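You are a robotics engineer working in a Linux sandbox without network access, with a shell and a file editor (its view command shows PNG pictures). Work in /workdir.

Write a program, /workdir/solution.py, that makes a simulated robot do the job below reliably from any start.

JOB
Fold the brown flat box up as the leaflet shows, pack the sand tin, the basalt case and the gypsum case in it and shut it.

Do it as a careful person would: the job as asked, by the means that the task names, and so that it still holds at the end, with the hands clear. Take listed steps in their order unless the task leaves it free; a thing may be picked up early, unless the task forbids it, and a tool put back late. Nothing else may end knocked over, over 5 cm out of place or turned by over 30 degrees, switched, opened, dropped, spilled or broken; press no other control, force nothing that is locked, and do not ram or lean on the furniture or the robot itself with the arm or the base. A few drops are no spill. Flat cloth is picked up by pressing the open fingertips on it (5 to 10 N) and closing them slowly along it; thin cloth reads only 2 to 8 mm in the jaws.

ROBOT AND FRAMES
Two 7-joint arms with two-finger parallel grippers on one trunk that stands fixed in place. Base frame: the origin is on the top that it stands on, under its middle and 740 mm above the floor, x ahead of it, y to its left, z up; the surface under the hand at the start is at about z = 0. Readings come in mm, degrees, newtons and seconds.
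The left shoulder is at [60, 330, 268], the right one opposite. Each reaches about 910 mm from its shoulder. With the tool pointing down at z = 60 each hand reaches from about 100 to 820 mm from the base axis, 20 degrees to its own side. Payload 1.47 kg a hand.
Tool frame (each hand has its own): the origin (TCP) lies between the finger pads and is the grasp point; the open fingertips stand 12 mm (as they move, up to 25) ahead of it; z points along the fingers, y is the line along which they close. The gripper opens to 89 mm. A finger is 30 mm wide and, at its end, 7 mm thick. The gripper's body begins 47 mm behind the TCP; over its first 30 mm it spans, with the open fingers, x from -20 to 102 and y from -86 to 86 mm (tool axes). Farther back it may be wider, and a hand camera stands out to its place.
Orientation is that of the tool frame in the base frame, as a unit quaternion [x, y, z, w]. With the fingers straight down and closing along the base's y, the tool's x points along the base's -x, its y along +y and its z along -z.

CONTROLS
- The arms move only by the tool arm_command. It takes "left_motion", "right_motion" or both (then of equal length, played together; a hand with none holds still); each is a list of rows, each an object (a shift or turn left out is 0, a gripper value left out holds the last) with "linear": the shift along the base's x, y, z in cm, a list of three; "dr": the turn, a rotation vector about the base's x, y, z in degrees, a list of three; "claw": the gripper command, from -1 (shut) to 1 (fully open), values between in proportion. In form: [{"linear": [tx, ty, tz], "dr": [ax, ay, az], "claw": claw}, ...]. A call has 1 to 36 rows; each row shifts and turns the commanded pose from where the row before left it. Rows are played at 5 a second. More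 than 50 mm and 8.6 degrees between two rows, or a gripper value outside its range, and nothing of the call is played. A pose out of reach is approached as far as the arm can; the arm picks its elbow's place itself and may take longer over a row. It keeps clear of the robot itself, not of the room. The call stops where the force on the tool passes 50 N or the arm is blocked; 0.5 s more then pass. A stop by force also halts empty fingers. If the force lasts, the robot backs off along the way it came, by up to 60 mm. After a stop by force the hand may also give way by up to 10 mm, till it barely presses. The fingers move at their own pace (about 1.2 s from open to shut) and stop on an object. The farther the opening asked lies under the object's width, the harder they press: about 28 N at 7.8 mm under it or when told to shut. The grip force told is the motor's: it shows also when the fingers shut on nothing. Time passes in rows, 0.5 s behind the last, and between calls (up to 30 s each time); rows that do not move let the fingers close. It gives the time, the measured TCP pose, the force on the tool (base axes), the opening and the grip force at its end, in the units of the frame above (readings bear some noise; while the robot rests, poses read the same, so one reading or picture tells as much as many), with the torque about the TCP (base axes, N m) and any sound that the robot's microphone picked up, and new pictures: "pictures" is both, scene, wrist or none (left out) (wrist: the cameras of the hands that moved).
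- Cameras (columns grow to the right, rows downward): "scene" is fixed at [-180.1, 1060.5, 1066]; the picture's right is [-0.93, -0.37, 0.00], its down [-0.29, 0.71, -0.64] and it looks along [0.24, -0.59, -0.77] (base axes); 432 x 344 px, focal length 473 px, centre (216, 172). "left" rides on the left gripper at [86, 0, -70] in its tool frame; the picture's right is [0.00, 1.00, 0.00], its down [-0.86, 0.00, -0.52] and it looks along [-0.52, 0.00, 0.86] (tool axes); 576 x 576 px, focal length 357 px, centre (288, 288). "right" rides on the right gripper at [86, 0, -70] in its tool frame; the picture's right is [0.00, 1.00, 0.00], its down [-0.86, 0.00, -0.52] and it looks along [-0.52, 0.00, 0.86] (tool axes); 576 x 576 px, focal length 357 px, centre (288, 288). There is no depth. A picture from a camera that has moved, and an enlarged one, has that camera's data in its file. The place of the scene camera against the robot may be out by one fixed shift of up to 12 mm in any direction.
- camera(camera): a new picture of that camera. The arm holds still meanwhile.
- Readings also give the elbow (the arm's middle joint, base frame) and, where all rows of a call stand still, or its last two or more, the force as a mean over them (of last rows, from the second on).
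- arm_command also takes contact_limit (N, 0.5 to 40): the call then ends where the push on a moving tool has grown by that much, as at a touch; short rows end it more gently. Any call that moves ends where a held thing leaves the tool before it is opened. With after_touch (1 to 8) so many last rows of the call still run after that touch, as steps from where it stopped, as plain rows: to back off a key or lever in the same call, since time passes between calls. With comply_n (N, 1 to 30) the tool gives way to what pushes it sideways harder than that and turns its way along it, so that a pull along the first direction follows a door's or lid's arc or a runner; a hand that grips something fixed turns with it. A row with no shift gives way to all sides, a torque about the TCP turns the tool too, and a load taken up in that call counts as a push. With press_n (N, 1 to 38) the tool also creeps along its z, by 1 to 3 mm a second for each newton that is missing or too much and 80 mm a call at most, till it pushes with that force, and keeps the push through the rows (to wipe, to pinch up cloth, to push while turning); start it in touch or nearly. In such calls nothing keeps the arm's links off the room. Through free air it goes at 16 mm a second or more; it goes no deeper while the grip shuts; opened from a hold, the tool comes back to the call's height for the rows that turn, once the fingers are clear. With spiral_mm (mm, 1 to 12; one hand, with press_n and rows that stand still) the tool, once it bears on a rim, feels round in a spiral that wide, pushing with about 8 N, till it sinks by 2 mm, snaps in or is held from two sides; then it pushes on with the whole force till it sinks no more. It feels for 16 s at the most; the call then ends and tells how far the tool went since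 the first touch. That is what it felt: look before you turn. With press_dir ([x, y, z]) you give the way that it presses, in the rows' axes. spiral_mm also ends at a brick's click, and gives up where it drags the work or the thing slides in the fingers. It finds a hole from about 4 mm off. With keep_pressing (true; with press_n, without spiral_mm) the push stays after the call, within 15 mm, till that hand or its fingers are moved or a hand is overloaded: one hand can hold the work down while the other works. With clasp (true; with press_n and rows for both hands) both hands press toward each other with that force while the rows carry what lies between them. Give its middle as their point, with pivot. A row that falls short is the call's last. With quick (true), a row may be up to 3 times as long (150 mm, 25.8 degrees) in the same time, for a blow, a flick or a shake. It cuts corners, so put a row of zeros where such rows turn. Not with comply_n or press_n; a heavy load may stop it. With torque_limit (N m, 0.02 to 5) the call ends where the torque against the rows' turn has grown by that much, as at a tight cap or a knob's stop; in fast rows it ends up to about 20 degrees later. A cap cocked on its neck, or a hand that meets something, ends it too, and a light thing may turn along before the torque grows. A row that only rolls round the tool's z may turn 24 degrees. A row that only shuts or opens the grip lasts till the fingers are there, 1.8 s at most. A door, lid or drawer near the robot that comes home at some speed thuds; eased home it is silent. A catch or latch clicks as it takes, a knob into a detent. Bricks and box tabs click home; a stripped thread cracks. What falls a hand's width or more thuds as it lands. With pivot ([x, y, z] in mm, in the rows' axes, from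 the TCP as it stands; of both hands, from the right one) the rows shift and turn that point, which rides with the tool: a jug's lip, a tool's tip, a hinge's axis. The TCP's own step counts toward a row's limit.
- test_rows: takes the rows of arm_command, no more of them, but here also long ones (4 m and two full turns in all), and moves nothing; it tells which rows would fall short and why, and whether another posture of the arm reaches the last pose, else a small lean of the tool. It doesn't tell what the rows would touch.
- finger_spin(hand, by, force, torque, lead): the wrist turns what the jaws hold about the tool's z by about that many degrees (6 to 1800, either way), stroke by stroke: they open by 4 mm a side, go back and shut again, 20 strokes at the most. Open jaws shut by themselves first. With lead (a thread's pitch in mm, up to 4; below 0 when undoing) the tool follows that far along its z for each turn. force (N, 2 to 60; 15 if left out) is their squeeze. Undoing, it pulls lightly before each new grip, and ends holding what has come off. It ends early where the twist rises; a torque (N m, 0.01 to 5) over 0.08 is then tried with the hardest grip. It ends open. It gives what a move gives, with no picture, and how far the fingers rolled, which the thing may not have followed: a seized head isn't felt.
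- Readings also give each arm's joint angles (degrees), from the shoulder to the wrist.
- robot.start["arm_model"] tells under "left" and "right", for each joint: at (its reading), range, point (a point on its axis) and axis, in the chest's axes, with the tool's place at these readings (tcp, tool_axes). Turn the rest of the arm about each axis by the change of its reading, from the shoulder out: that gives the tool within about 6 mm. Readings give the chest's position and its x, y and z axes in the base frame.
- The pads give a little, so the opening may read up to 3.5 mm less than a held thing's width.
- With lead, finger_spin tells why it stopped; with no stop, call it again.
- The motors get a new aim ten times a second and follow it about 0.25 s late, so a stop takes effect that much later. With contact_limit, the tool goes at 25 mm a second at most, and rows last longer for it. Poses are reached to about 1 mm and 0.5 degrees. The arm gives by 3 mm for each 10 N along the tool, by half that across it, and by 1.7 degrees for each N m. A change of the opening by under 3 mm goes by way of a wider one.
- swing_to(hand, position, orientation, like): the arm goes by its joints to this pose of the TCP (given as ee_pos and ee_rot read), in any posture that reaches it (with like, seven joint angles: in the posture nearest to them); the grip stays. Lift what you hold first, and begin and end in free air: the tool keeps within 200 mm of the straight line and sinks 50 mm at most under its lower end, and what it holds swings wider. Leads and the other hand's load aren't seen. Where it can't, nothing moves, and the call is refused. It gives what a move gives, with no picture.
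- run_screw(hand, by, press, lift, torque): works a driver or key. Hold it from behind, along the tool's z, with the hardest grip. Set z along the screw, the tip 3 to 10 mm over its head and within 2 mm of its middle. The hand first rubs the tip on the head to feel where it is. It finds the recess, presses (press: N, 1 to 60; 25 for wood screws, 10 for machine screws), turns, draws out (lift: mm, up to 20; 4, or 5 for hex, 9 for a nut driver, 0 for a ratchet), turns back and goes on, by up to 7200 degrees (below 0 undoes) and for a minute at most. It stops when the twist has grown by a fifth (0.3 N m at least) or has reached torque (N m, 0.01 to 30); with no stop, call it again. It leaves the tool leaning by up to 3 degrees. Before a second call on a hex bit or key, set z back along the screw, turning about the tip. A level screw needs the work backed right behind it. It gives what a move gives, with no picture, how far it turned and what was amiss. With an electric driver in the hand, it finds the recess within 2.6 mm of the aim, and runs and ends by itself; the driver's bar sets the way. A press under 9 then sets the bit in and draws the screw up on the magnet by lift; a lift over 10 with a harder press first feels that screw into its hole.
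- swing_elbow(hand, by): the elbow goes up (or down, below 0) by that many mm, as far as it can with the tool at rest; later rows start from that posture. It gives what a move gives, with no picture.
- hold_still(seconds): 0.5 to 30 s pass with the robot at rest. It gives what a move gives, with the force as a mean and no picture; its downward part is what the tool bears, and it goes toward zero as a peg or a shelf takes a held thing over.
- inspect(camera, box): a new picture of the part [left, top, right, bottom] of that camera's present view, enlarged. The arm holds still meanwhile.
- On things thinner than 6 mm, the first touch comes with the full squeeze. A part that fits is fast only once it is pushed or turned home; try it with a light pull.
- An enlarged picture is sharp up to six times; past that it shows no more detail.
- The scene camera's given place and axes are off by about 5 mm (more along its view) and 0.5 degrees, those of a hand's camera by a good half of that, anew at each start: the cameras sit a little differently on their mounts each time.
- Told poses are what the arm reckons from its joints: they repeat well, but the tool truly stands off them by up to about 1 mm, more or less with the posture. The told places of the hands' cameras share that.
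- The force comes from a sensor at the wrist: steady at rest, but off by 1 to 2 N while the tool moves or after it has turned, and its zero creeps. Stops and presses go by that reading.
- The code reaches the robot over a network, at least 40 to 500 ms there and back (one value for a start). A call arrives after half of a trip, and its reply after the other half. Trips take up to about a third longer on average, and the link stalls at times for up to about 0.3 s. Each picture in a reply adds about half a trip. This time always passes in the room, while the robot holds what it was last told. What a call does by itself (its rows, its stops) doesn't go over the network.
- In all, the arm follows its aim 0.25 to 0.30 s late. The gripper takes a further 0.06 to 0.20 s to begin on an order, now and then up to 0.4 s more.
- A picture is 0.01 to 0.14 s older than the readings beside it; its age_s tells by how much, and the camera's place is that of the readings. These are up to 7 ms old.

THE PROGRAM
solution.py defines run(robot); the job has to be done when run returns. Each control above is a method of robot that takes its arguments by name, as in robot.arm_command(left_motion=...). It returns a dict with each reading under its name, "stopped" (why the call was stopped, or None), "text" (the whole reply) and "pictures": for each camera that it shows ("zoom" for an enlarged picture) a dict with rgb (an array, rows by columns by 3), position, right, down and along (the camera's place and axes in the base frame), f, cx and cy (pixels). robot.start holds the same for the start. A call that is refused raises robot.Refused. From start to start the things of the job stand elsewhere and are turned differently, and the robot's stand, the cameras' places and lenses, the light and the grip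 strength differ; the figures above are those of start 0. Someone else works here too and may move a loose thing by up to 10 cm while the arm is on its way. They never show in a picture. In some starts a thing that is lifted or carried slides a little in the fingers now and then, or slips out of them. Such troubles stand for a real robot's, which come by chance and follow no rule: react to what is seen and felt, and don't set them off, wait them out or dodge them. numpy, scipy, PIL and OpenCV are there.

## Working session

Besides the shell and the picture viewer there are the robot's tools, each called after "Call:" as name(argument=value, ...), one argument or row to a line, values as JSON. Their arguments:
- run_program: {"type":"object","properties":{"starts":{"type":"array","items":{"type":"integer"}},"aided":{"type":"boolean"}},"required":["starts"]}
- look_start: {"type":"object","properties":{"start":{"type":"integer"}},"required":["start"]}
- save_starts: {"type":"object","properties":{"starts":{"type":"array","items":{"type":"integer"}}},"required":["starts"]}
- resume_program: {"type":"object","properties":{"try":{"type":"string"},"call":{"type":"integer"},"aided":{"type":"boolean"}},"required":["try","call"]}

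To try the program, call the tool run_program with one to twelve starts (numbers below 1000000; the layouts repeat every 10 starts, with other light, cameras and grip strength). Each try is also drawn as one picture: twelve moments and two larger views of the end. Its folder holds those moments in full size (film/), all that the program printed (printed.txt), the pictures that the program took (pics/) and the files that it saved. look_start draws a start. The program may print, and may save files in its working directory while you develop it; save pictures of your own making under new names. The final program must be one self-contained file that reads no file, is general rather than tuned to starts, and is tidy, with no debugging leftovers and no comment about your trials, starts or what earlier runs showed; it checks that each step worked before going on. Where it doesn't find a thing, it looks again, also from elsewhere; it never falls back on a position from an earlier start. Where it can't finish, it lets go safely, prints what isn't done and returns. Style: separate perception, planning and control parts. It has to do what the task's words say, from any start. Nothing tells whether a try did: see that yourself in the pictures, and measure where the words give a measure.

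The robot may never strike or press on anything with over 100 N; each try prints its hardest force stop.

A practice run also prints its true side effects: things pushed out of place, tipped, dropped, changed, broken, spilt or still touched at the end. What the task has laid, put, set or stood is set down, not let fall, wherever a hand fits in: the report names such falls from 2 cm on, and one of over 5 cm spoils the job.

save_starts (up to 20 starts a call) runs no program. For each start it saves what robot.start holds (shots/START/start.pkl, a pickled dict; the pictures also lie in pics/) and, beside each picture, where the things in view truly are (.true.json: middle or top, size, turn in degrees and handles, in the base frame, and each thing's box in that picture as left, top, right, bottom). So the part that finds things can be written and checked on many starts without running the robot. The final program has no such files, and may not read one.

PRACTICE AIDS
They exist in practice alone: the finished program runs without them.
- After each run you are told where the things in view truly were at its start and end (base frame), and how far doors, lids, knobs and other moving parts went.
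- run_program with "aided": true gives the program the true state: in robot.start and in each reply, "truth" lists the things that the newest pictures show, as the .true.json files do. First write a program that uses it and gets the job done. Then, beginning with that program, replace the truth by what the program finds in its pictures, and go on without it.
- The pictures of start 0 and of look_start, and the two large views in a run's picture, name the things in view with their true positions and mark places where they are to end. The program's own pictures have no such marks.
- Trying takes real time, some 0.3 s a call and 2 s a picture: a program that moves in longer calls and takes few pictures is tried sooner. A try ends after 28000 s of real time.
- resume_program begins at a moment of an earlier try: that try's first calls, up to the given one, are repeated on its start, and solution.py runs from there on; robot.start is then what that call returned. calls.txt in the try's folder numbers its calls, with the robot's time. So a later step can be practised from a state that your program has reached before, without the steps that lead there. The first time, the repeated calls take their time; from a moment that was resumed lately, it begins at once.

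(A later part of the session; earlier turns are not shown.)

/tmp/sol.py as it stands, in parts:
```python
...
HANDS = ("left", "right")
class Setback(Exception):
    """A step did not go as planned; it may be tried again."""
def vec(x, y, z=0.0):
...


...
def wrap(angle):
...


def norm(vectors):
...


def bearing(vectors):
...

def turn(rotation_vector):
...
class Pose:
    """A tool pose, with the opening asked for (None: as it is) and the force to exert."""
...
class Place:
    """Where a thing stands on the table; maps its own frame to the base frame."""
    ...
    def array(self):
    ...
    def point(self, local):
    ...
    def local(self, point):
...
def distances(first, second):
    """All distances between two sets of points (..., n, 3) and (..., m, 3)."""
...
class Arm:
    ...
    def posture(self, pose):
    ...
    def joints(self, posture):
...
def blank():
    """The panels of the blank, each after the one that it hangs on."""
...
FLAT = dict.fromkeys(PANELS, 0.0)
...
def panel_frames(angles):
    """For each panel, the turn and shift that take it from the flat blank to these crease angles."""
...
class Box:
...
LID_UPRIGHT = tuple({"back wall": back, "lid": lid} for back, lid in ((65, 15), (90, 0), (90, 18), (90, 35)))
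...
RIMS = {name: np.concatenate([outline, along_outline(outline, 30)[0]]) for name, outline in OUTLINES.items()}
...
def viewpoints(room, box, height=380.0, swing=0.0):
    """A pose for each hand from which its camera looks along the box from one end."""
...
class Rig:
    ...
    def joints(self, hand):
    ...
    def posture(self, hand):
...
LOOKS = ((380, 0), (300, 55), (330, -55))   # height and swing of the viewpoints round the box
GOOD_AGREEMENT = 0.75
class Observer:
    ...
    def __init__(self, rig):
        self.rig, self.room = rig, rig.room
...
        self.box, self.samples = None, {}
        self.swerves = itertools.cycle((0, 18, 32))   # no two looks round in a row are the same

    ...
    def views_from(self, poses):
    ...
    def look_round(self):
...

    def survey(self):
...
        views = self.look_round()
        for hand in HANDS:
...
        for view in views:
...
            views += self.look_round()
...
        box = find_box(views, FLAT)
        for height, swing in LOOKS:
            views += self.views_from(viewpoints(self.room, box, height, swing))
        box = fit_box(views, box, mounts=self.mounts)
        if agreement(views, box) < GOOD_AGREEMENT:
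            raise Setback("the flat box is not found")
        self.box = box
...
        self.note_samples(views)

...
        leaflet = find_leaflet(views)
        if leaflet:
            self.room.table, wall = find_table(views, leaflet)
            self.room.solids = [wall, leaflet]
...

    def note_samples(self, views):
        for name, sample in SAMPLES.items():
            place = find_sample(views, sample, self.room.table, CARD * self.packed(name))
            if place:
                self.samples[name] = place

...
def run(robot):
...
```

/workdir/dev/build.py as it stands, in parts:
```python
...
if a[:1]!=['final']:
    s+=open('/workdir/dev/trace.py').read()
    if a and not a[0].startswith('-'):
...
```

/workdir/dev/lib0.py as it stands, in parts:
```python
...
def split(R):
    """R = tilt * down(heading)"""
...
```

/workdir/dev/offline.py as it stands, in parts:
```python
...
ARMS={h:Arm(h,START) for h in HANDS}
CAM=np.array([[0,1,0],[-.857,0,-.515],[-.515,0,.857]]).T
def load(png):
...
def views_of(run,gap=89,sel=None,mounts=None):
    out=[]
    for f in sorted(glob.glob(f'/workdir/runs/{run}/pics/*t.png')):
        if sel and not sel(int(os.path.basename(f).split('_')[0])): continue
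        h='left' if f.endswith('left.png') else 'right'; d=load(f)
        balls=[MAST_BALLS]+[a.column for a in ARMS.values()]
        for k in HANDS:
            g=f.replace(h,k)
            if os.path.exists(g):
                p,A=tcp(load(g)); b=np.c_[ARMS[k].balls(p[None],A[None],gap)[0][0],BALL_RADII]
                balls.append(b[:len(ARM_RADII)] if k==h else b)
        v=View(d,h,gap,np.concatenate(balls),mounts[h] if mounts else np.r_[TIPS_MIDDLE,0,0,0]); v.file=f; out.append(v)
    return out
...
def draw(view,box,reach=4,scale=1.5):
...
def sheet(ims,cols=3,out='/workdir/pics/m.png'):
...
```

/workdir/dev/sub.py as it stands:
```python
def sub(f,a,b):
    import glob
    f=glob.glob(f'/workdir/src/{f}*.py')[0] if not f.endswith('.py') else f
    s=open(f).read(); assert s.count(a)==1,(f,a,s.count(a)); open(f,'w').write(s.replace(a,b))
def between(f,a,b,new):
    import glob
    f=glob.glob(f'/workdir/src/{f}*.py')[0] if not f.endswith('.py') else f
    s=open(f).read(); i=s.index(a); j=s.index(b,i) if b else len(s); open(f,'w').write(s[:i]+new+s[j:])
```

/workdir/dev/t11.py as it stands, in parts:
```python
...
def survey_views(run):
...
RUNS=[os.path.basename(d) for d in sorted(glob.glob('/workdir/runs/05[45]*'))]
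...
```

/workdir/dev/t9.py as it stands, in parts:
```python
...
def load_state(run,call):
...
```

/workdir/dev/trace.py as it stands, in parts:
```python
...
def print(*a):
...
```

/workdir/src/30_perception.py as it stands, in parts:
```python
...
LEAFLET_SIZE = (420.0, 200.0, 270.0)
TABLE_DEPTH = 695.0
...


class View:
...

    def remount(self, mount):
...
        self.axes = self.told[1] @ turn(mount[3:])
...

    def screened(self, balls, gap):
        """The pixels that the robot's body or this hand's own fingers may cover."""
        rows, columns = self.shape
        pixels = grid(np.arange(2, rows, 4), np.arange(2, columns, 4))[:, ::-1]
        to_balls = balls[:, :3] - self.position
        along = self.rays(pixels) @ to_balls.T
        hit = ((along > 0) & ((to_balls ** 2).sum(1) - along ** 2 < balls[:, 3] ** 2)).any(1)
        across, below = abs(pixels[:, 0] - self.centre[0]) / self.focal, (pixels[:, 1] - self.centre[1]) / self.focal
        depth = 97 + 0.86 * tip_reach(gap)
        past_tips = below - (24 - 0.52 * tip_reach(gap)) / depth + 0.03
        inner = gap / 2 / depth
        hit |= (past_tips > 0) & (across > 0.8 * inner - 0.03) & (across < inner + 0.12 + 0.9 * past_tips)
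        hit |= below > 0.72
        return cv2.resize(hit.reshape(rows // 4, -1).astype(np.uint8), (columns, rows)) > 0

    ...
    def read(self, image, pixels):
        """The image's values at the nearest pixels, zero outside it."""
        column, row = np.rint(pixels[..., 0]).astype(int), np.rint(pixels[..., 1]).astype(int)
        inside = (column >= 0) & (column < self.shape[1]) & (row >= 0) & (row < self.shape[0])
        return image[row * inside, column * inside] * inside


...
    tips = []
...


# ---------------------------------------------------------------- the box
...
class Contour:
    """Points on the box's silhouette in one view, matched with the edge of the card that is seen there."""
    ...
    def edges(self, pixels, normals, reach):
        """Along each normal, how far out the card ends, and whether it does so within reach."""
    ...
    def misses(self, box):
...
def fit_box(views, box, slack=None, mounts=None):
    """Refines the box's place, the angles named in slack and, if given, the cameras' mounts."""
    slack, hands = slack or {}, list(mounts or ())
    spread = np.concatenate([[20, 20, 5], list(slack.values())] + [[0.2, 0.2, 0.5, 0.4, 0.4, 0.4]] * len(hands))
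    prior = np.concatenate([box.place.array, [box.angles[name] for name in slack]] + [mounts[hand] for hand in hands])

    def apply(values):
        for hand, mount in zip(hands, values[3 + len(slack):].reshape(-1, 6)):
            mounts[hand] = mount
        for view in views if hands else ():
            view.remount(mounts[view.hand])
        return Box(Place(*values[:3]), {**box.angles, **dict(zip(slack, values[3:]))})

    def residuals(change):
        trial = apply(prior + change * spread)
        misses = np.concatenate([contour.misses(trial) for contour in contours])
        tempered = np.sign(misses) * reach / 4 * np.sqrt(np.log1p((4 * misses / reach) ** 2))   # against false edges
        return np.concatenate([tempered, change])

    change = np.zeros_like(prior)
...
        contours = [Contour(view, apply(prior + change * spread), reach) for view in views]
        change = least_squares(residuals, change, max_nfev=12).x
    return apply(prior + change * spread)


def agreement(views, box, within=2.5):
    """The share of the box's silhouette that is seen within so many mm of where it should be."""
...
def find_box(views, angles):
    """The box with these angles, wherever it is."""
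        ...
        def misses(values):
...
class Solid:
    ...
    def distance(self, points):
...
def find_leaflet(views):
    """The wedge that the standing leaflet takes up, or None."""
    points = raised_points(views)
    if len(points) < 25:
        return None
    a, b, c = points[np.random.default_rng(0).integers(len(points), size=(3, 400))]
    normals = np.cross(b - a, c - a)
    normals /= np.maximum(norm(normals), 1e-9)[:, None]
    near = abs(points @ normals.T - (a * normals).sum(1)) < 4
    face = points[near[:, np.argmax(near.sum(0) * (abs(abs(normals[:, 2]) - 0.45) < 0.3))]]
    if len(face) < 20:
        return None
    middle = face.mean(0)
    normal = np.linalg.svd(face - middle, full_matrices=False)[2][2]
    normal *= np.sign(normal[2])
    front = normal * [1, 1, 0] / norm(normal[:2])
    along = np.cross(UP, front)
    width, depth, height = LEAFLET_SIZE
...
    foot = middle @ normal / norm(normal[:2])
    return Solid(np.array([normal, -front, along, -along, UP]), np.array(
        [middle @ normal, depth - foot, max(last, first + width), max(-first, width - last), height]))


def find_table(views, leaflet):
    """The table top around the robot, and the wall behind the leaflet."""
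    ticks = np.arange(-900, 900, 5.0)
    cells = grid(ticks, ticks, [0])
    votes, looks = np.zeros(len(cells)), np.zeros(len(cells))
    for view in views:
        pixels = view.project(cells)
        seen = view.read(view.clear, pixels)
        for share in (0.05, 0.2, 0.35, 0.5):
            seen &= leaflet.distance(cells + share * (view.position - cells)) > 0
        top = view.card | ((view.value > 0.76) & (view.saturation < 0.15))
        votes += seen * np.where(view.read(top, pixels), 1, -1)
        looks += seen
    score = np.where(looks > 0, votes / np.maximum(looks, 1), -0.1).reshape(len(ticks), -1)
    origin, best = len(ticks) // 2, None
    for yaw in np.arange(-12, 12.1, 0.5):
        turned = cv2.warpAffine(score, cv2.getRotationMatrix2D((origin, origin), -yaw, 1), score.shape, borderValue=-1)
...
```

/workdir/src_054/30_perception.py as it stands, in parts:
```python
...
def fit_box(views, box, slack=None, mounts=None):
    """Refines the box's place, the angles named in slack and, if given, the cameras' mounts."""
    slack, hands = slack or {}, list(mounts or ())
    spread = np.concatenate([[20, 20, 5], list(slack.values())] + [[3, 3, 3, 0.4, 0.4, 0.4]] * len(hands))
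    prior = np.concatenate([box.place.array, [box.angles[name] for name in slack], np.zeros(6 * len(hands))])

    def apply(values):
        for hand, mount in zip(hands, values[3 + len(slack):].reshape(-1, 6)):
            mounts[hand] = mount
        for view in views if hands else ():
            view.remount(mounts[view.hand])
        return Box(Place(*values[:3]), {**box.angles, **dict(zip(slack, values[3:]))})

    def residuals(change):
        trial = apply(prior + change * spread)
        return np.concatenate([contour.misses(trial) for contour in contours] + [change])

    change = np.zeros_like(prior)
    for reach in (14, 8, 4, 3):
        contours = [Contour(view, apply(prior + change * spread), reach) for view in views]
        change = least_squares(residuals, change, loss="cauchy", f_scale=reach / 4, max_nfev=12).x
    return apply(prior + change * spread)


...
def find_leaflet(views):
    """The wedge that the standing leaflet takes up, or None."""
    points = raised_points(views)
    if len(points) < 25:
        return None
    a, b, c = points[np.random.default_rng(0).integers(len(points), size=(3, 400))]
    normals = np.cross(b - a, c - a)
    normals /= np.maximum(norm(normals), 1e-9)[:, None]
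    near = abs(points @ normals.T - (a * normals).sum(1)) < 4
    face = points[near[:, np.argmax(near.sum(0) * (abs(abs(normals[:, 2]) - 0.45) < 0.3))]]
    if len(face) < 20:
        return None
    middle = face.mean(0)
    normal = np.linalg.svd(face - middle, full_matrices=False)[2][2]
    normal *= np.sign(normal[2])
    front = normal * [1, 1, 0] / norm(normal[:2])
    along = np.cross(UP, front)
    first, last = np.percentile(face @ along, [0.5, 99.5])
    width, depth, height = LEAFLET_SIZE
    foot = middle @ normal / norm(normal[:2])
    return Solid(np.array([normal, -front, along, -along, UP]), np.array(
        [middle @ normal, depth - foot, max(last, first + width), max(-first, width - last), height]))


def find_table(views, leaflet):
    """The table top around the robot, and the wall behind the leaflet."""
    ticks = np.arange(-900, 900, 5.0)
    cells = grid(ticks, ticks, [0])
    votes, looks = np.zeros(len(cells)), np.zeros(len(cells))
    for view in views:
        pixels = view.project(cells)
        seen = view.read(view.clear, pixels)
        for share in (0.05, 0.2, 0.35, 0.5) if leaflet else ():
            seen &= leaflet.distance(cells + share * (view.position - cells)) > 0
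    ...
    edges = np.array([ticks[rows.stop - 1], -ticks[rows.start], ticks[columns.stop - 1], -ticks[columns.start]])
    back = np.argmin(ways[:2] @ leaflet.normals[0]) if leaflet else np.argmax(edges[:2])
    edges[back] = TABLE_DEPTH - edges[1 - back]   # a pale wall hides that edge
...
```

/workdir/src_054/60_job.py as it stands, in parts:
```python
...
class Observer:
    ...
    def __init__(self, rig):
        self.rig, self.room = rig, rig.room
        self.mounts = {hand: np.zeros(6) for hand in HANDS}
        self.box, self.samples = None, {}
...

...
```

```bash
cd /workdir && cat > /tmp/ed.py <<'E'
import sys; sys.path.insert(0,'/workdir/dev')
from sub import *
sub('30','''TABLE_DEPTH = 695.0
''','''TABLE_DEPTH = 695.0
TIPS_MIDDLE, TIPS_APART = vec(0, 20.0, 107.3), 98.3   # of the wide open fingers, in the camera's told axes
''')
between('30','    def remount(self, mount):','    def screened','''    def remount(self, mount):
        """Corrects the told camera; a mount is where it sees the middle of the fingertips, and how it is turned."""
        self.axes = self.told[1] @ turn(mount[3:])
        self.position = self.told[0] + self.told[1] @ TIPS_MIDDLE - self.axes @ mount[:3]

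''')
sub('30','''        return image[row * inside, column * inside] * inside

''','''        return image[row * inside, column * inside] * inside


def find_fingertips(views):
    """The middle of the wide open fingertips in the axes of their camera; they alone are dark in all its views."""
    dark = np.clip((0.62 - np.percentile([view.value for view in views], 85, axis=0)) / 0.3, 0, 1)
    rows, columns = np.indices(dark.shape) - views[0].centre[::-1, None, None]
    tips = []
    for side in (-1, 1):
        finger = dark * (side * columns > 0) * (rows > 20)
        area = np.cumsum(finger.sum(1))
        end = finger * ((area > 60) & (area < 230))[:, None]
        tips.append(vec((end * columns).sum() / max(end.sum(), 1), np.interp(60, area, rows[:, 0] + 0.5), views[0].focal))
    middle = np.mean(tips, 0) * TIPS_APART / max(norm(tips[1] - tips[0]), 1)
    return middle if norm(middle - TIPS_MIDDLE) < 22 else TIPS_MIDDLE

''')
sub('30','[[3, 3, 3, 0.4, 0.4, 0.4]] * len(hands))','[[0.2, 0.2, 0.5, 0.4, 0.4, 0.4]] * len(hands))')
sub('30',', np.zeros(6 * len(hands))])','] + [mounts[hand] for hand in hands])')
sub('30','    for reach in (14, 8, 4, 3):','    for reach in (24, 18, 14, 8, 4, 3) if hands else (14, 8, 4, 3):')
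sub('30','''    first, last = np.percentile(face @ along, [0.5, 99.5])
    width, depth, height = LEAFLET_SIZE
''','''    width, depth, height = LEAFLET_SIZE
    spread = np.sort(face @ along)
    first = spread[np.argmax(np.searchsorted(spread, spread + width) - np.arange(len(spread)))]
    first, last = np.percentile(spread[(spread >= first) & (spread <= first + width)], [0.5, 99.5])
''')
between('60','    def survey(self):','    def note_samples','''    def survey(self):
        """Finds everything on the table, and calibrates the cameras on the fingers and the flat blank."""
        views = self.look_round()
        for hand in HANDS:
            self.mounts[hand][:3] = find_fingertips([view for view in views if view.hand == hand])
        for view in views:
            view.remount(self.mounts[view.hand])
        if not self.note_room(views):
            views += self.look_round()
            self.note_room(views)
        box = find_box(views, FLAT)
        for height, swing in LOOKS:
            views += self.views_from(viewpoints(self.room, box, height, swing))
        box = fit_box(views, box, mounts=self.mounts)
        if agreement(views, box) < GOOD_AGREEMENT:
            raise Setback("the flat box is not found")
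        self.box = box
        self.note_room(views)
        self.note_samples(views)

    def note_room(self, views):
        """Notes the table, the wall and the leaflet; tells whether the leaflet is seen."""
        leaflet = find_leaflet(views)
        if leaflet:
            self.room.table, wall = find_table(views, leaflet)
            self.room.solids = [wall, leaflet]
        return leaflet is not None

''')
sub('60','''            self.note_room(views)
        box = find_box''','''            if not self.note_room(views):
                raise Setback("the leaflet is not seen")
        box = find_box''')
sub('60','self.mounts = {hand: np.zeros(6) for hand in HANDS}','self.mounts = {hand: np.append(TIPS_MIDDLE, np.zeros(3)) for hand in HANDS}')
sub('30','(0.05, 0.2, 0.35, 0.5) if leaflet else ():','(0.05, 0.2, 0.35, 0.5):')
sub('30',' if leaflet else np.argmax(edges[:2])','')
sub('/workdir/dev/offline.py','mounts[h] if mounts else np.zeros(6)','mounts[h] if mounts else np.r_[TIPS_MIDDLE,0,0,0]')
sub('/workdir/dev/t11.py','np.zeros(6)','np.r_[TIPS_MIDDLE,0,0,0]')
E
python3 /tmp/ed.py; cd dev; cat > t12.py <<'E'
from t11 import *
def ls(s,k):
    if s is None: return 'None'
    x,y,a=LAY[k][4]; c=vec(x,y); n=s.normals
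    return '[a%.1f foot%.0f top%.0f e%.0f,%.0f]'%(wrap(bearing(n[0])-a+90),(s.offsets[0]-c@n[0])/norm(n[0][:2]),(s.offsets[0]-c@n[0]-260*n[0][2])/norm(n[0][:2]),s.offsets[2]-c@n[2],s.offsets[3]-c@n[3])
def prep(run):
    V,st=survey_views(run); M={h:np.r_[find_fingertips([v for v in V[:16] if v.hand==h]),0,0,0] for h in HANDS}; M0=dict(M)
    for v in V: v.remount(M[v.hand])
    l0=find_leaflet(V[:16]); box=fit_box(V,fit_box(V[:16],Box(Place(*st['place']),FLAT)),mounts=M); l1=find_leaflet(V)
    e=Place(*st['true_place']).local(box.place.origin); e[2]=wrap(box.place.yaw-st['true_place'][2])
    r=np.median(abs(np.concatenate([Contour(v,box,3).misses(box) for v in V])))
    print(run[-3:],e,'%.2f %.2f'%(r,agreement(V,box)),np.abs([M[h]-M0[h] for h in HANDS]).max(0),ls(l0,int(run[-1])),ls(l1,int(run[-1])),flush=True)
    return run,M
from multiprocessing import Pool
with Pool(2) as p: pickle.dump(dict(p.map(prep,RUNS)),open('/tmp/mounts.pkl','wb'))
E
time python3 t12.py
```

```text
121 [-0.2 -2.2  0.2] 0.28 0.99 [0.1 0.1 0.2 0.3 0.2 0.1] [a0.8 foot101 top-55 e201,393] [a0.0 foot101 top-52 e218,253]
125 [ 1.3 -0.9 -0.3] 0.31 0.99 [0.1 0.2 1.6 0.  0.4 0.1] [a-0.5 foot102 top-50 e224,220] [a0.5 foot101 top-50 e223,222]
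122 [ 0.1 -0.2 -0.2] 0.25 1.00 [0.1 0.1 0.2 0.2 0.2 0. ] [a0.5 foot98 top-49 e216,221] [a0.6 foot98 top-50 e220,221]
126 [-0.9 -0.2  0.2] 0.39 1.00 [0.2 0.3 0.4 0.1 0.4 0.3] [a0.2 foot99 top-51 e220,234] [a0.4 foot99 top-53 e218,222]
124 [ 0.3 -1.9 -0.1] 0.27 0.99 [0.1 0.3 0.2 0.1 0.4 0.1] [a0.3 foot100 top-48 e223,227] [a0.1 foot99 top-49 e221,223]
127 [0.2 0.3 0. ] 0.37 0.95 [0.6 0.5 2.5 0.4 0.3 0.3] [a-2.1 foot98 top-57 e220,220] [a-0.5 foot100 top-51 e223,221]
128 [-0.6 -0.8 -0.2] 0.36 1.00 [0.2 0.3 1.5 0.3 0.1 0.1] [a-0.1 foot90 top-58 e221,219] [a-0.1 foot100 top-54 e225,221]
131 [-0.4 -0.   0.4] 0.35 0.99 [0.2 0.2 1.8 0.3 0.1 0.4] [a2.3 foot98 top-51 e198,383] [a-1.2 foot96 top-49 e212,287]
132 [ 0.4 -0.4 -0.3] 0.28 0.99 [0.1 0.1 0.7 0.2 0.6 0.1] [a0.6 foot99 top-50 e215,243] [a0.1 foot99 top-51 e215,221]
129 [-0.9 -0.6 -0.1] 0.43 0.97 [0.1 0.2 0.5 0.1 0.2 0.1] [a-0.8 foot98 top-56 e217,219] [a-0.9 foot97 top-54 e220,221]
133 [ 1.4 -2.7  0.1] 0.28 0.99 [0.1 0.1 0.7 0.3 0.1 0.1] [a8.0 foot123 top-29 e243,325] [a9.1 foot118 top-30 e252,269]
130 [ 0.4 -0.7  0.2] 0.39 1.00 [0.2 0.2 1.1 0.1 0.3 0.1] [a0.7 foot98 top-55 e224,211] [a0.5 foot101 top-52 e227,222]
134 [-0.4 -1.4 -0.2] 0.27 0.99 [0.  0.2 0.4 0.3 0.1 0.1] [a0.3 foot98 top-51 e209,223] [a0.1 foot99 top-50 e221,223]
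137 [ 1.1 -0.8 -0.1] 0.31 0.99 [0.  0.1 0.6 0.3 0.4 0.2] [a0.5 foot101 top-50 e217,223] [a-0.2 foot101 top-50 e219,223]
135 [ 1.5 -2.1 -0.3] 0.32 1.00 [0.2 0.2 0.3 0.4 0.1 0.2] [a0.2 foot98 top-52 e220,225] [a0.1 foot101 top-50 e221,225]
138 [-0.9 -0.7 -0. ] 0.39 1.00 [0.2 0.1 0.8 0.2 0.1 0.3] [a-0.4 foot98 top-54 e227,218] [a0.3 foot100 top-54 e233,221]
139 [ 0.7 -2.4 -0.1] 0.38 1.00 [0.2 0.1 1.1 0.3 0.3 0.2] [a0.8 foot99 top-53 e204,234] [a-0.0 foot101 top-52 e213,226]
136 [ 2.8 -2.5  0.2] 0.62 0.89 [0.2 0.5 0.4 0.2 0.4 0.6] [a-1.2 foot104 top-46 e219,225] [a-0.1 foot104 top-46 e221,222]
real	2m52.240s
user	5m24.642s
sys	0m13.285s
```

```bash
cd /workdir/dev && cat > /tmp/a.py <<'E'
import sys; sys.path.insert(0,'/workdir/dev')
from t11 import *
run='055_start136'; V,st=survey_views(run); M=pickle.load(open('/tmp/mounts.pkl','rb'))[run]
for v in V: v.remount(M[v.hand])
print(M); box=fit_box(V,Box(Place(*st['place']),FLAT)); print(st['true_place'])
for k,v in enumerate(V):
    c=Contour(v,box,8)
    if len(c.seen)>15: print(k,v.hand[0],len(c.seen),np.median(abs(c.misses(box))).round(1),np.mean(c.misses(box)).round(1),fit_box([v],box).place.array-box.place.array,end='; ')
sheet([draw(V[k],box,8,1.1) for k in (0,20)],2)
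E
python3 /tmp/a.py
```

```text
{'left': array([  1. ,  21.8, 110.6,   0.2,  -0.1,   0.6]), 'right': array([  1.6,  19.3, 111.6,   0.1,   0.4,  -0.5])}
[211.0, -211.0, -178.22531359867563]
0 l 54 1.1 0.0 [ 0.2 -1.1 -1. ]; 1 r 100 0.7 0.8 [-0.8 -1.4 -0. ]; 2 l 26 1.5 0.9 [-0.9 -0.8 -1.1]; 3 r 139 0.6 0.5 [-0.9 -0.   0.1]; 5 r 114 0.5 0.3 [ 0.4  1.  -0. ]; 7 r 112 0.5 0.3 [-0.   0.7  0.1]; 9 r 153 0.4 0.2 [-0.5  0.2  0.1]; 10 l 90 0.8 -0.3 [-0.2  1.5 -0.8]; 11 r 164 0.4 0.4 [-0.3 -2.4  0. ]; 12 l 35 0.5 -0.1 [-2.  -0.5 -0.8]; 13 r 88 0.7 -0.5 [-1.7  0.9  0.3]; 14 l 53 0.4 0.1 [-0.9 -0.3 -0.8]; 15 r 73 0.4 -0.1 [-0.6 -0.3  0.3]; 16 l 161 1.7 0.2 [ 2.6 -0.4 -0.9]; 17 r 177 0.3 -0.0 [0.1 0.7 0.1]; 18 l 131 1.9 -0.3 [ 2.2 -0.3 -0.9]; 19 r 113 0.7 -0.2 [ 0.9  0.1 -0.1]; 20 l 133 2.5 1.0 [ 2.5 -2.1 -0.9]; 21 r 96 0.4 0.2 [-0.3  0.7 -0.1]; 
```

View /workdir/pics/m.png

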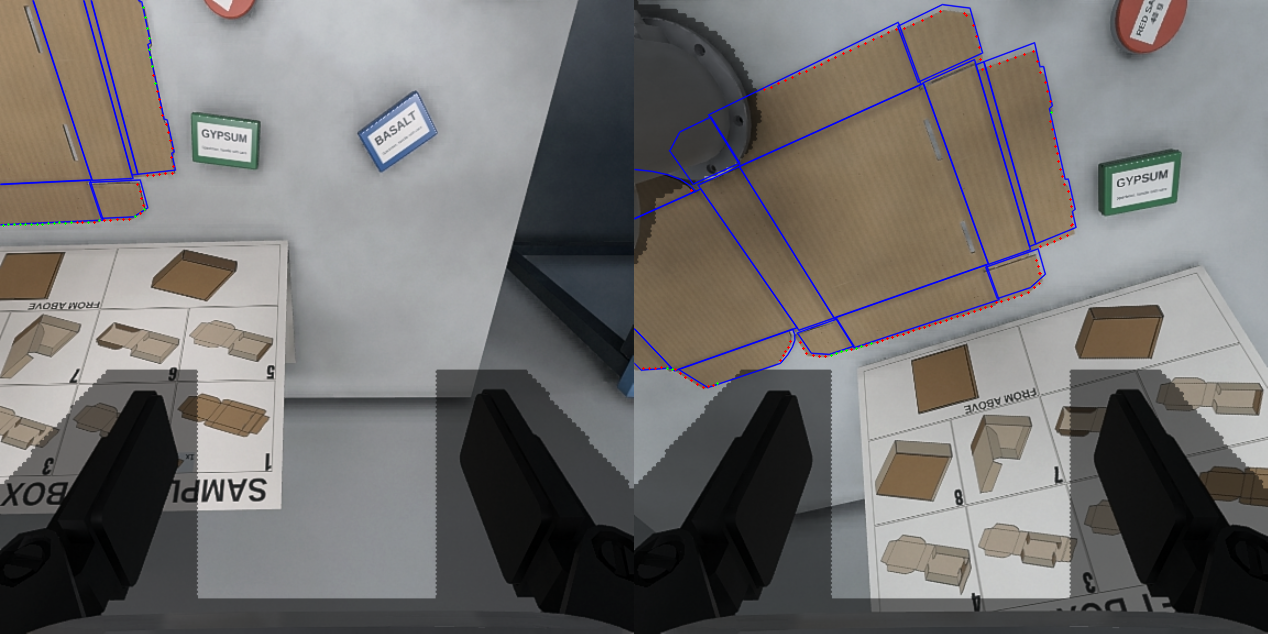

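```bash
cd /workdir/dev && cat > /tmp/a.py <<'E'
import sys; sys.path.insert(0,'/workdir/dev')
from t11 import *
np.set_printoptions(precision=2)
run='055_start136'; V,st=survey_views(run); M=pickle.load(open('/tmp/mounts.pkl','rb'))[run]
for v in V: v.remount(M[v.hand])
box=fit_box(V,Box(Place(*st['place']),FLAT)); T=np.array(st['true_place'])+[0,0,360]
for h in HANDS:
    W=[v for v in V if v.hand==h]; C=[Contour(v,fit_box([v],box),3) for v in W]
    for free in (0,1,2):
        def res(x):
            b=Box(Place(*(T+x[:3])),FLAT); r=[]
            for v,c in zip(W,C):
                v.remount(M[h]+x[3:9]); v.focal=356.8*(1+x[10]/100); r.append(c.misses(b)+x[9])
            return np.concatenate(r+[x[3:6]*(30 if free<1 else .1),x[9:]*(100 if free<2 else .1)])
        s=least_squares(res,np.zeros(11),loss='soft_l1'); print(h,s.x,np.median(abs(s.fun)).round(2))
E
python3 /tmp/a.py; python3 - <<'E'
import pickle
for k in (6,16):
    s=pickle.load(open(f'/workdir/shots/{k}/start.pkl','rb')); print(s['chest position'],s['chest axes'])
E
```

```text
left [ 0.87  1.52  0.01 -0.   -0.   -0.01  0.03  0.46 -0.51  0.    0.  ] 0.25
left [ 0.88  1.5   0.01 -0.17 -0.25 -0.15  0.07  0.44 -0.51  0.   -0.  ] 0.25
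left [ 0.89  1.36  0.01 -0.51  0.01 -1.84  0.02  0.39 -0.52  0.06 -0.51] 0.21
right [-3.62  2.5   0.46 -0.   -0.02 -0.01  0.    0.05 -0.09 -0.03  0.01] 0.38
right [-3.52  2.58  0.43 -0.03 -1.48 -0.76  0.23  0.03 -0.07 -0.08  0.  ] 0.33
right [-3.31  2.46  0.42  0.15 -0.91 -1.97  0.23  0.04 -0.07 -0.49  0.01] 0.34
[-0.1, -0.0, 268.1] [[1.0, 0.0004, 0.0], [-0.0004, 1.0, 0.0], [0.0, 0.0, 1.0]]
[-0.1, -0.0, 268.1] [[1.0, 0.0004, 0.0], [-0.0004, 1.0, 0.0], [0.0, 0.0, 1.0]]
```

```bash
cd /workdir/dev && cat > t15.py <<'E'
from t11 import *
MM=pickle.load(open('/tmp/mounts.pkl','rb'))
def prep(run):
    V,st=survey_views(run); M=MM[run]
    for v in V: v.remount(M[v.hand])
    box=fit_box(V,Box(Place(*st['place']),FLAT)); C=[Contour(v,fit_box([v],box),3) for v in V]
    return dict(run=run,true=st['true_place'],place=box.place.array,M=M,tips={h:find_fingertips([v for v in V[:16] if v.hand==h]) for h in HANDS},
      obs=[(v.hand,v.told,v.focal,v.centre,c.flat,c.seen,c.normals) for v,c in zip(V,C) if len(c.flat)>10])
from multiprocessing import Pool
with Pool(2) as p: pickle.dump(p.map(prep,RUNS),open('/tmp/cal.pkl','wb'))
E
python3 t15.py
cat > t13.py <<'E'
from offline import *
np.set_printoptions(precision=2)
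D=pickle.load(open('/tmp/cal.pkl','rb'))
def basis(h,told,mode):
    A=told[1]@CAM.T; p=told[0]-A@[86,0,-70]; arm=ARMS[h]; az=Place(0,0,bearing(p-arm.shoulder)).axes
    if mode=='arm': return p,np.c_[az,np.zeros((3,4))],np.c_[np.zeros((3,3)),az,np.zeros(3)]
    if mode=='base': return p,np.c_[np.eye(3),np.zeros((3,4))],np.c_[np.zeros((3,3)),np.eye(3),np.zeros(3)]
    q=arm.joints(arm.posture(Pose(p,A))); q[5]+=arm.posture(Pose(p,A))[5]; m=arm.model; R=np.eye(3); t=np.zeros(3); P=[];L=[]
    for a,z,pt,l in zip(q,m['at'],m['point'],m['axis']):
        P.append(R@pt+t); L.append(R@l); R=R@turn(np.multiply(l,a-z)); t=P[-1]-R@pt
    return p,np.array(L).T,np.radians(np.cross(L,R@m['tcp']+t-np.array(P)).T)
def solve(d,mode,sp,fix=False,sf=1e-3,sb=1e-3):
    B=[basis(o[0],o[1],mode) for o in d['obs']]; S=np.r_[.2,.2,.5,.4,.4,.4,sp,sf,sb]; T=Place(*d['true'])
    def res(x,raw=False):
        P=Place(*T.point(vec(x[0],x[1]-1.1))[:2],T.yaw+x[2]); X=dict(zip(HANDS,x[3:].reshape(2,-1)*S)); r=[]
        for (h,told,f,c,flat,seen,n),(p,Br,Bt) in zip(d['obs'],B):
            y=X[h]; A=told[1]@turn(y[3:6]); pos=told[0]+told[1]@TIPS_MIDDLE-A@(d['tips'][h]*[1,1,1+y[13]/100]+y[:3])
            R=turn(Br@y[6:13]); A=R@A; pos=p+R@(pos-p)+Bt@y[6:13]
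            L=(P.point(flat)-pos)@A; r.append(((c+f*(1+y[13]/100)*L[:,:2]/L[:,2:]-seen)*n).sum(1)+y[14])
        r=np.concatenate(r)
        if raw: return r
        return np.concatenate([r*w,x[:3]*([2,2,10] if fix else 0),x[3:]])
    x=np.zeros(33); w=1
    for k in range(3):
        x=least_squares(res,x,max_nfev=3,method='trf',x_scale=10).x; w=1/np.sqrt(1+(res(x,True)/.75)**2)
    return x[:3],x[3:].reshape(2,-1)*S,np.median(abs(res(x,True)))
z=1e-4
if __name__=='__main__':
  for mode,sp,kw in (('arm',[z]*7,{}),('arm',[.2]*3+[z]*4,{}),('arm',[z]*3+[1]*4,{}),('arm',[.2]*3+[1]*4,{}),('base',[.2]*3+[1]*4,{}),('joint',[.1]*7,{}),('joint',[.2]*7,dict(sf=.4,sb=.3)),('arm',[.2]*3+[1]*4,dict(sf=.4,sb=.3)),('joint',[.4]*7,dict(sf=.4,sb=.3,fix=True))):
    R=[solve(d,mode,sp,**kw) for d in D]; E=np.array([r[0] for r in R]); Y=np.concatenate([r[1] for r in R])
    print(mode,sp[0],sp[3],kw,E.std(0),E[-4],np.mean([r[2] for r in R]).round(3),R[-4][2].round(2),Y[:,6:].std(0),Y[:,13].mean().round(2))
  print(R[-4][1][:,6:],Y[:,6:].mean(0),Y[:,3:6].std(0))
E
time python3 t13.py
```

```text
arm 0.0001 0.0001 {} [0.82 0.91 0.19] [ 1.61 -1.38 -0.09] 0.36 0.79 [0. 0. 0. 0. 0. 0. 0. 0. 0.] -0.0
arm 0.2 0.0001 {} [0.56 0.64 0.2 ] [ 0.62  0.99 -0.16] 0.276 0.25 [0.13 0.12 0.1  0.   0.   0.   0.   0.   0.  ] -0.0
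arm 0.0001 1 {} [0.71 0.71 0.19] [ 1.05  0.82 -0.17] 0.261 0.27 [0.   0.   0.   0.85 1.05 0.62 0.   0.   0.  ] -0.0
arm 0.2 1 {} [0.72 0.69 0.21] [ 0.82  0.99 -0.16] 0.248 0.22 [0.12 0.09 0.09 0.71 0.87 0.57 0.   0.   0.  ] -0.0
base 0.2 1 {} [0.73 0.66 0.2 ] [0.79 0.27 0.33] 0.267 0.31 [0.11 0.11 0.19 0.49 0.48 0.55 0.   0.   0.  ] -0.0
joint 0.1 0.1 {} [0.68 0.68 0.2 ] [ 0.84  1.05 -0.17] 0.245 0.22 [0.06 0.08 0.07 0.06 0.09 0.06 0.05 0.   0.  ] -0.0
joint 0.2 0.2 {'sf': 0.4, 'sb': 0.3} [0.68 0.67 0.22] [ 0.76  1.1  -0.19] 0.233 0.21 [0.12 0.12 0.09 0.09 0.09 0.07 0.12 0.2  0.18] -0.16
arm 0.2 1 {'sf': 0.4, 'sb': 0.3} [0.7  0.63 0.21] [ 0.83  0.91 -0.15] 0.232 0.21 [0.12 0.08 0.09 0.81 0.9  0.6  0.   0.18 0.24] -0.28
joint 0.4 0.4 {'sf': 0.4, 'sb': 0.3, 'fix': True} [0.57 0.55 0.18] [ 0.71  0.86 -0.13] 0.229 0.21 [0.15 0.18 0.12 0.15 0.09 0.09 0.18 0.2  0.18] -0.11
[[ 0.06 -0.09 -0.03  0.24  0.13 -0.24  0.14 -0.1  -0.06]
 [ 0.16 -0.17 -0.08  0.29 -0.29 -0.32  0.32 -0.06 -0.32]] [ 0.15 -0.01 -0.14  0.2  -0.03 -0.18  0.25 -0.11 -0.16] [0.18 0.21 0.27]
real	0m58.388s
user	1m53.774s
sys	0m1.050s
```

```bash
cd /workdir && sed -n '/#520\]/,/#590\]/p' runs/055_start137/log.txt | cut -c1-120; awk '/FOLD raise the lid.s flap/{f=1} f' runs/055_start137/log.txt | head -8 | cut -c1-130; cd dev; cat > /tmp/a.py <<'E'
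import sys; sys.path.insert(0,'/workdir/dev')
from t9 import *
run='055_start137'
room,box,st=load_state(run,560); print(st['true_place'])
for ang in ({},{'back wall':10},{'back wall':20},{'back wall':30},{'back wall':42},*LID_UPRIGHT):
    a={**box.angles,**ang}; fr=panel_frames(a); o=[]
    for n in ('left wing','right wing','flap'):
        w=box.place.point(RIMS[n]@fr[n][0].T+fr[n][1]); o.append((n,int(room.distance(w).min()),(distances(w[:,:2],room.feet[:,:2]).min(0)).astype(int).tolist()))
    print(ang,o)
nums=sorted({int(os.path.basename(f).split('_')[0]) for f in glob.glob(f'../runs/{run}/pics/*t.png')})[1:]
cam=[int(l.split()[0]) for l in open(f'../runs/{run}/calls.txt') if l.split()[-1]=='camera']
sel=[n for n,c in zip(nums,cam) if 550<c<=584]
sheet([cv2.resize(load(glob.glob(f'../runs/{run}/pics/{n:03d}_*t.png')[0])['rgb'],(432,432)) for n in sel])
E
python3 /tmp/a.py
```

```text
[1155 #518] FOLD raise the lid's flap r [-40,390] h 90 helper [-40,170] h 0
[1174 #527]   felt [0.8,-0.1]
[1217 #538] look [123,156,195] agree 0.99 err [-1.2,0.6,0.2] F=93(91)
[1229 #544] CARRY r [-92,-65] -> [168,-25,196]
[1251 #554] look [166,-25,196] agree 0.92 err [-3.0,0.2,0.0] LS=89(90) LW=60(61) RW=58(52)
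[1262 #560] FOLD raise the back wall and the lid r [-30,361] h 90 helper [0,-93] h 180
[1343 #583] look [167,-24,196] agree 0.82 err [-2.1,0.1,0.1] BW=41(41) L=15(15) F=94(79) RW=55(-4)
[1355 #588] PICK_UP r [301,-575,2] 53 lean 0
[169.0, -25.0, -164.2330897367874]
{} [('left wing', 7, [326, 529, 272]), ('right wing', 155, [229, 527, 78]), ('flap', 11, [403, 696, 120])]
{'back wall': 10} [('left wing', 22, [325, 528, 272]), ('right wing', 169, [228, 527, 78]), ('flap', 33, [393, 686, 118])]
{'back wall': 20} [('left wing', 27, [323, 526, 272]), ('right wing', 174, [225, 524, 77]), ('flap', 54, [376, 669, 114])]
{'back wall': 30} [('left wing', 32, [321, 521, 272]), ('right wing', 179, [219, 519, 77]), ('flap', 75, [354, 646, 107])]
{'back wall': 42} [('left wing', 37, [316, 513, 272]), ('right wing', 185, [210, 511, 84]), ('flap', 97, [320, 611, 102])]
{'back wall': 65, 'lid': 15} [('left wing', 44, [303, 476, 296]), ('right wing', 193, [168, 474, 152]), ('flap', 141, [196, 480, 154])]
{'back wall': 90, 'lid': 0} [('left wing', 47, [291, 447, 320]), ('right wing', 196, [140, 445, 194]), ('flap', 148, [150, 427, 197])]
{'back wall': 90, 'lid': 18} [('left wing', 44, [264, 400, 321]), ('right wing', 196, [95, 398, 196]), ('flap', 146, [109, 373, 247])]
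{'back wall': 90, 'lid': 35} [('left wing', 41, [248, 364, 322]), ('right wing', 196, [64, 361, 197]), ('flap', 134, [87, 331, 292])]
```

View /workdir/pics/m.png

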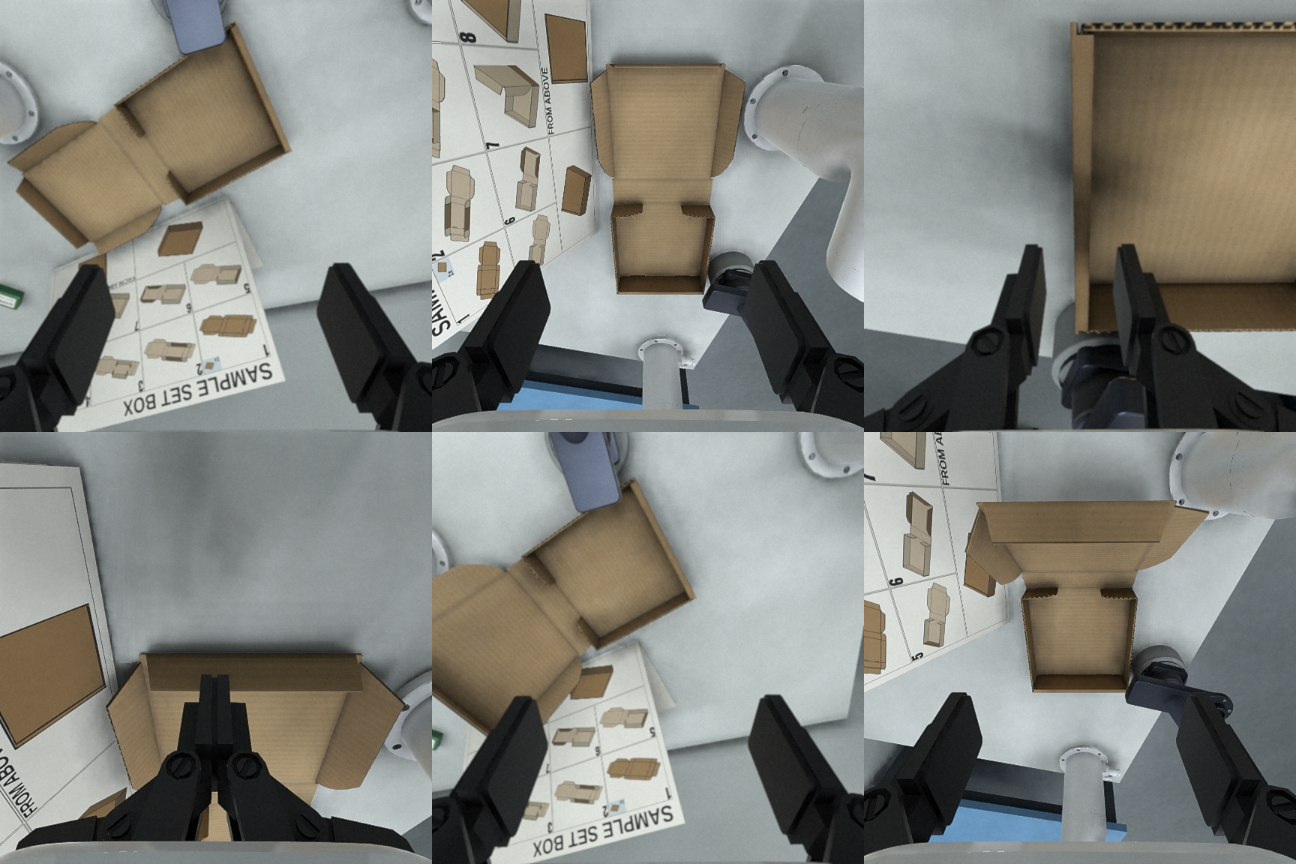

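```bash
cd /workdir && sed -n '/#544\]/,/#583\]/p' runs/055_start137/detail.txt | cut -c1-130; python3 - <<'E'
import json
for l in open('/workdir/runs/055_start137/state.jsonl'):
    s=json.loads(l)
    if 480<s['call']<620: print(s['call'],{k:v for k,v in s['truth'].items() if 'wing' in k or k=='flap'})
E
ls runs/055_start137/film
```

```text
[1229 #544] CARRY r [-92,-65] -> [168,-25,196]
   1232 #545 r [-92.7,-65.3,18.1] F[0,0,0] g32.0 q[76,36,0,99,0,45,152]
   1234 #546 r [-92.7,-65.3,18.6] F[0,0,0] g2.6 q[76,36,1,99,0,45,152]
   1238 #547 r [-88.4,119.3,19.7] F[0,0,0] g2.6 q[67,12,-2,137,1,30,138]
   1240 #548 r [-92.3,-65.0,18.3] F[0,1,0] g24.1 q[67,12,-2,137,1,30,138]
   1241 #549 r [-92.3,-64.8,80.7] F[0,0,0] g24.1 q[67,3,-2,136,1,41,139]
   1243 #550 swing r [261,-262,380] q[19,-50,0,131,0,99,93]
   1249 #551 swing l [164,-12,380] q[73,-23,0,114,0,88,-121]
   1251 #552 l [163.7,-11.3,368.3] F[-1,0,0] g88.8 q[73,-22,0,114,0,89,-121] | r [261.1,-261.0,368.0] F[0,0,0] g88.8 q[19,-50,0,13
[1251 #554] look [166,-25,196] agree 0.92 err [-3.0,0.2,0.0] LS=89(90) LW=60(61) RW=58(52)
   1254 #555 l [163.7,-11.3,355.6] F[-1,0,0] g32.0 q[73,-22,0,114,0,89,-121] | r [261.1,-261.0,355.6] F[0,0,0] g0.0 q[19,-50,0,131
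   1259 #556 swing l [141,65,105] q[70,-27,4,165,2,42,87]
   1261 #557 swing r [293,-364,105] q[-8,-38,-2,171,2,48,63]
   1262 #558 l [140.5,65.5,80.3] F[-1,-1,0] g32.0 q[70,-27,4,165,2,42,87] | r [292.5,-362.5,80.6] F[0,0,0] g0.0 q[-8,-38,-2,171,1,
[1262 #560] FOLD raise the back wall and the lid r [-30,361] h 90 helper [0,-93] h 180
   1266 #561 l [-0.0,-94.0,13.6] F[1,0,0] g32.0 q[69,-12,5,168,2,24,87]
   1268 #562 l [-0.0,-93.9,13.4] F[1,1,0] g9.6 q[69,-12,5,168,2,24,87]
   1270 #563 r [-30.6,328.7,95.0] F[0,0,0] g30.0 q[12,-46,-14,172,-13,54,-7]
   1274 #564 r [-30.3,328.3,15.0] F[0,0,1] g30.0 q[11,-26,-17,178,-16,28,-6]
   1276 #565 r [-30.2,327.9,15.2] F[0,-2,1] g2.6 q[11,-26,-17,178,-16,28,-6]
   1282 #566 r [-30.2,262.8,170.0] F[-2,2,0] g3.3 q[24,-47,17,162,-12,74,23]
   1286 #567 r [-30.5,324.8,49.2] F[-3,-2,2] g2.6 q[11,-38,-11,178,-18,40,0]
   1288 #568 r [-30.9,324.7,48.8] F[0,0,0] g30.0 q[11,-38,-11,178,-18,39,0]
   1290 #569 r [-30.0,321.2,88.2] F[-1,0,0] g30.0 q[13,-47,-10,174,-15,52,0]
   1293 #570 r [-30.0,358.4,109.3] F[-1,0,0] g0.0 q[-10,-42,-1,168,3,56,63]
   1295 #571 r [-28.8,354.8,14.2] F[-1,0,0] g0.0 q[-8,-21,-1,175,5,28,61]
   1302 #572 r [-30.4,213.1,163.1] F[-1,2,1] g0.0 q[7,-55,7,165,20,71,79]
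   1307 #573 r [-29.5,112.8,191.8] F[0,1,1] g0.0 q[13,-50,32,154,25,74,101]
   1310 #574 r [-30.5,26.5,174.1] F[0,1,1] g0.0 q[13,-40,45,147,29,67,112]
   1331 #576 r [-29.7,201.9,260.2] F[-1,0,0] g0.0 q[8,-55,16,148,13,87,90]
   1333 #577 l [-0.2,-93.6,13.4] F[1,1,0] g23.8 q[69,-12,5,168,3,24,87]
   1334 #578 l [-0.1,-94.1,79.7] F[1,1,0] g23.8 q[68,-28,5,165,4,42,86]
   1339 #579 swing l [149,35,380] q[73,-32,0,121,0,90,-121]
   1341 #580 swing r [209,-177,380] q[42,-50,2,131,2,99,117]
   1343 #581 l [148.9,34.1,367.7] F[-1,0,0] g88.4 q[73,-31,0,120,0,91,-121] | r [208.8,-176.2,368.0] F[1,0,0] g88.8 q[42,-50,2,131
[1343 #583] look [167,-24,196] agree 0.82 err [-2.1,0.1,0.1] BW=41(41) L=15(15) F=94(79) RW=55(-4)
484 {'flap': 0.2, 'left wing': 61.0, 'right wing': 0.2}
512 {'flap': 0.4, 'left wing': 61.0, 'right wing': 60.0}
538 {'flap': 91.2, 'left wing': 60.9, 'right wing': 60.0}
554 {'flap': 91.2, 'left wing': 60.9, 'right wing': 52.2}
583 {'flap': 78.8, 'left wing': 60.8, 'right wing': -3.7}
605 {'flap': 78.8, 'left wing': 60.8, 'right wing': -3.7}
00_0s.png
01_34s.png
02_117s.png
03_197s.png
04_278s.png
05_402s.png
06_579s.png
07_797s.png
08_1034s.png
09_1274s.png
10_1490s.png
11_1664s.png
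```

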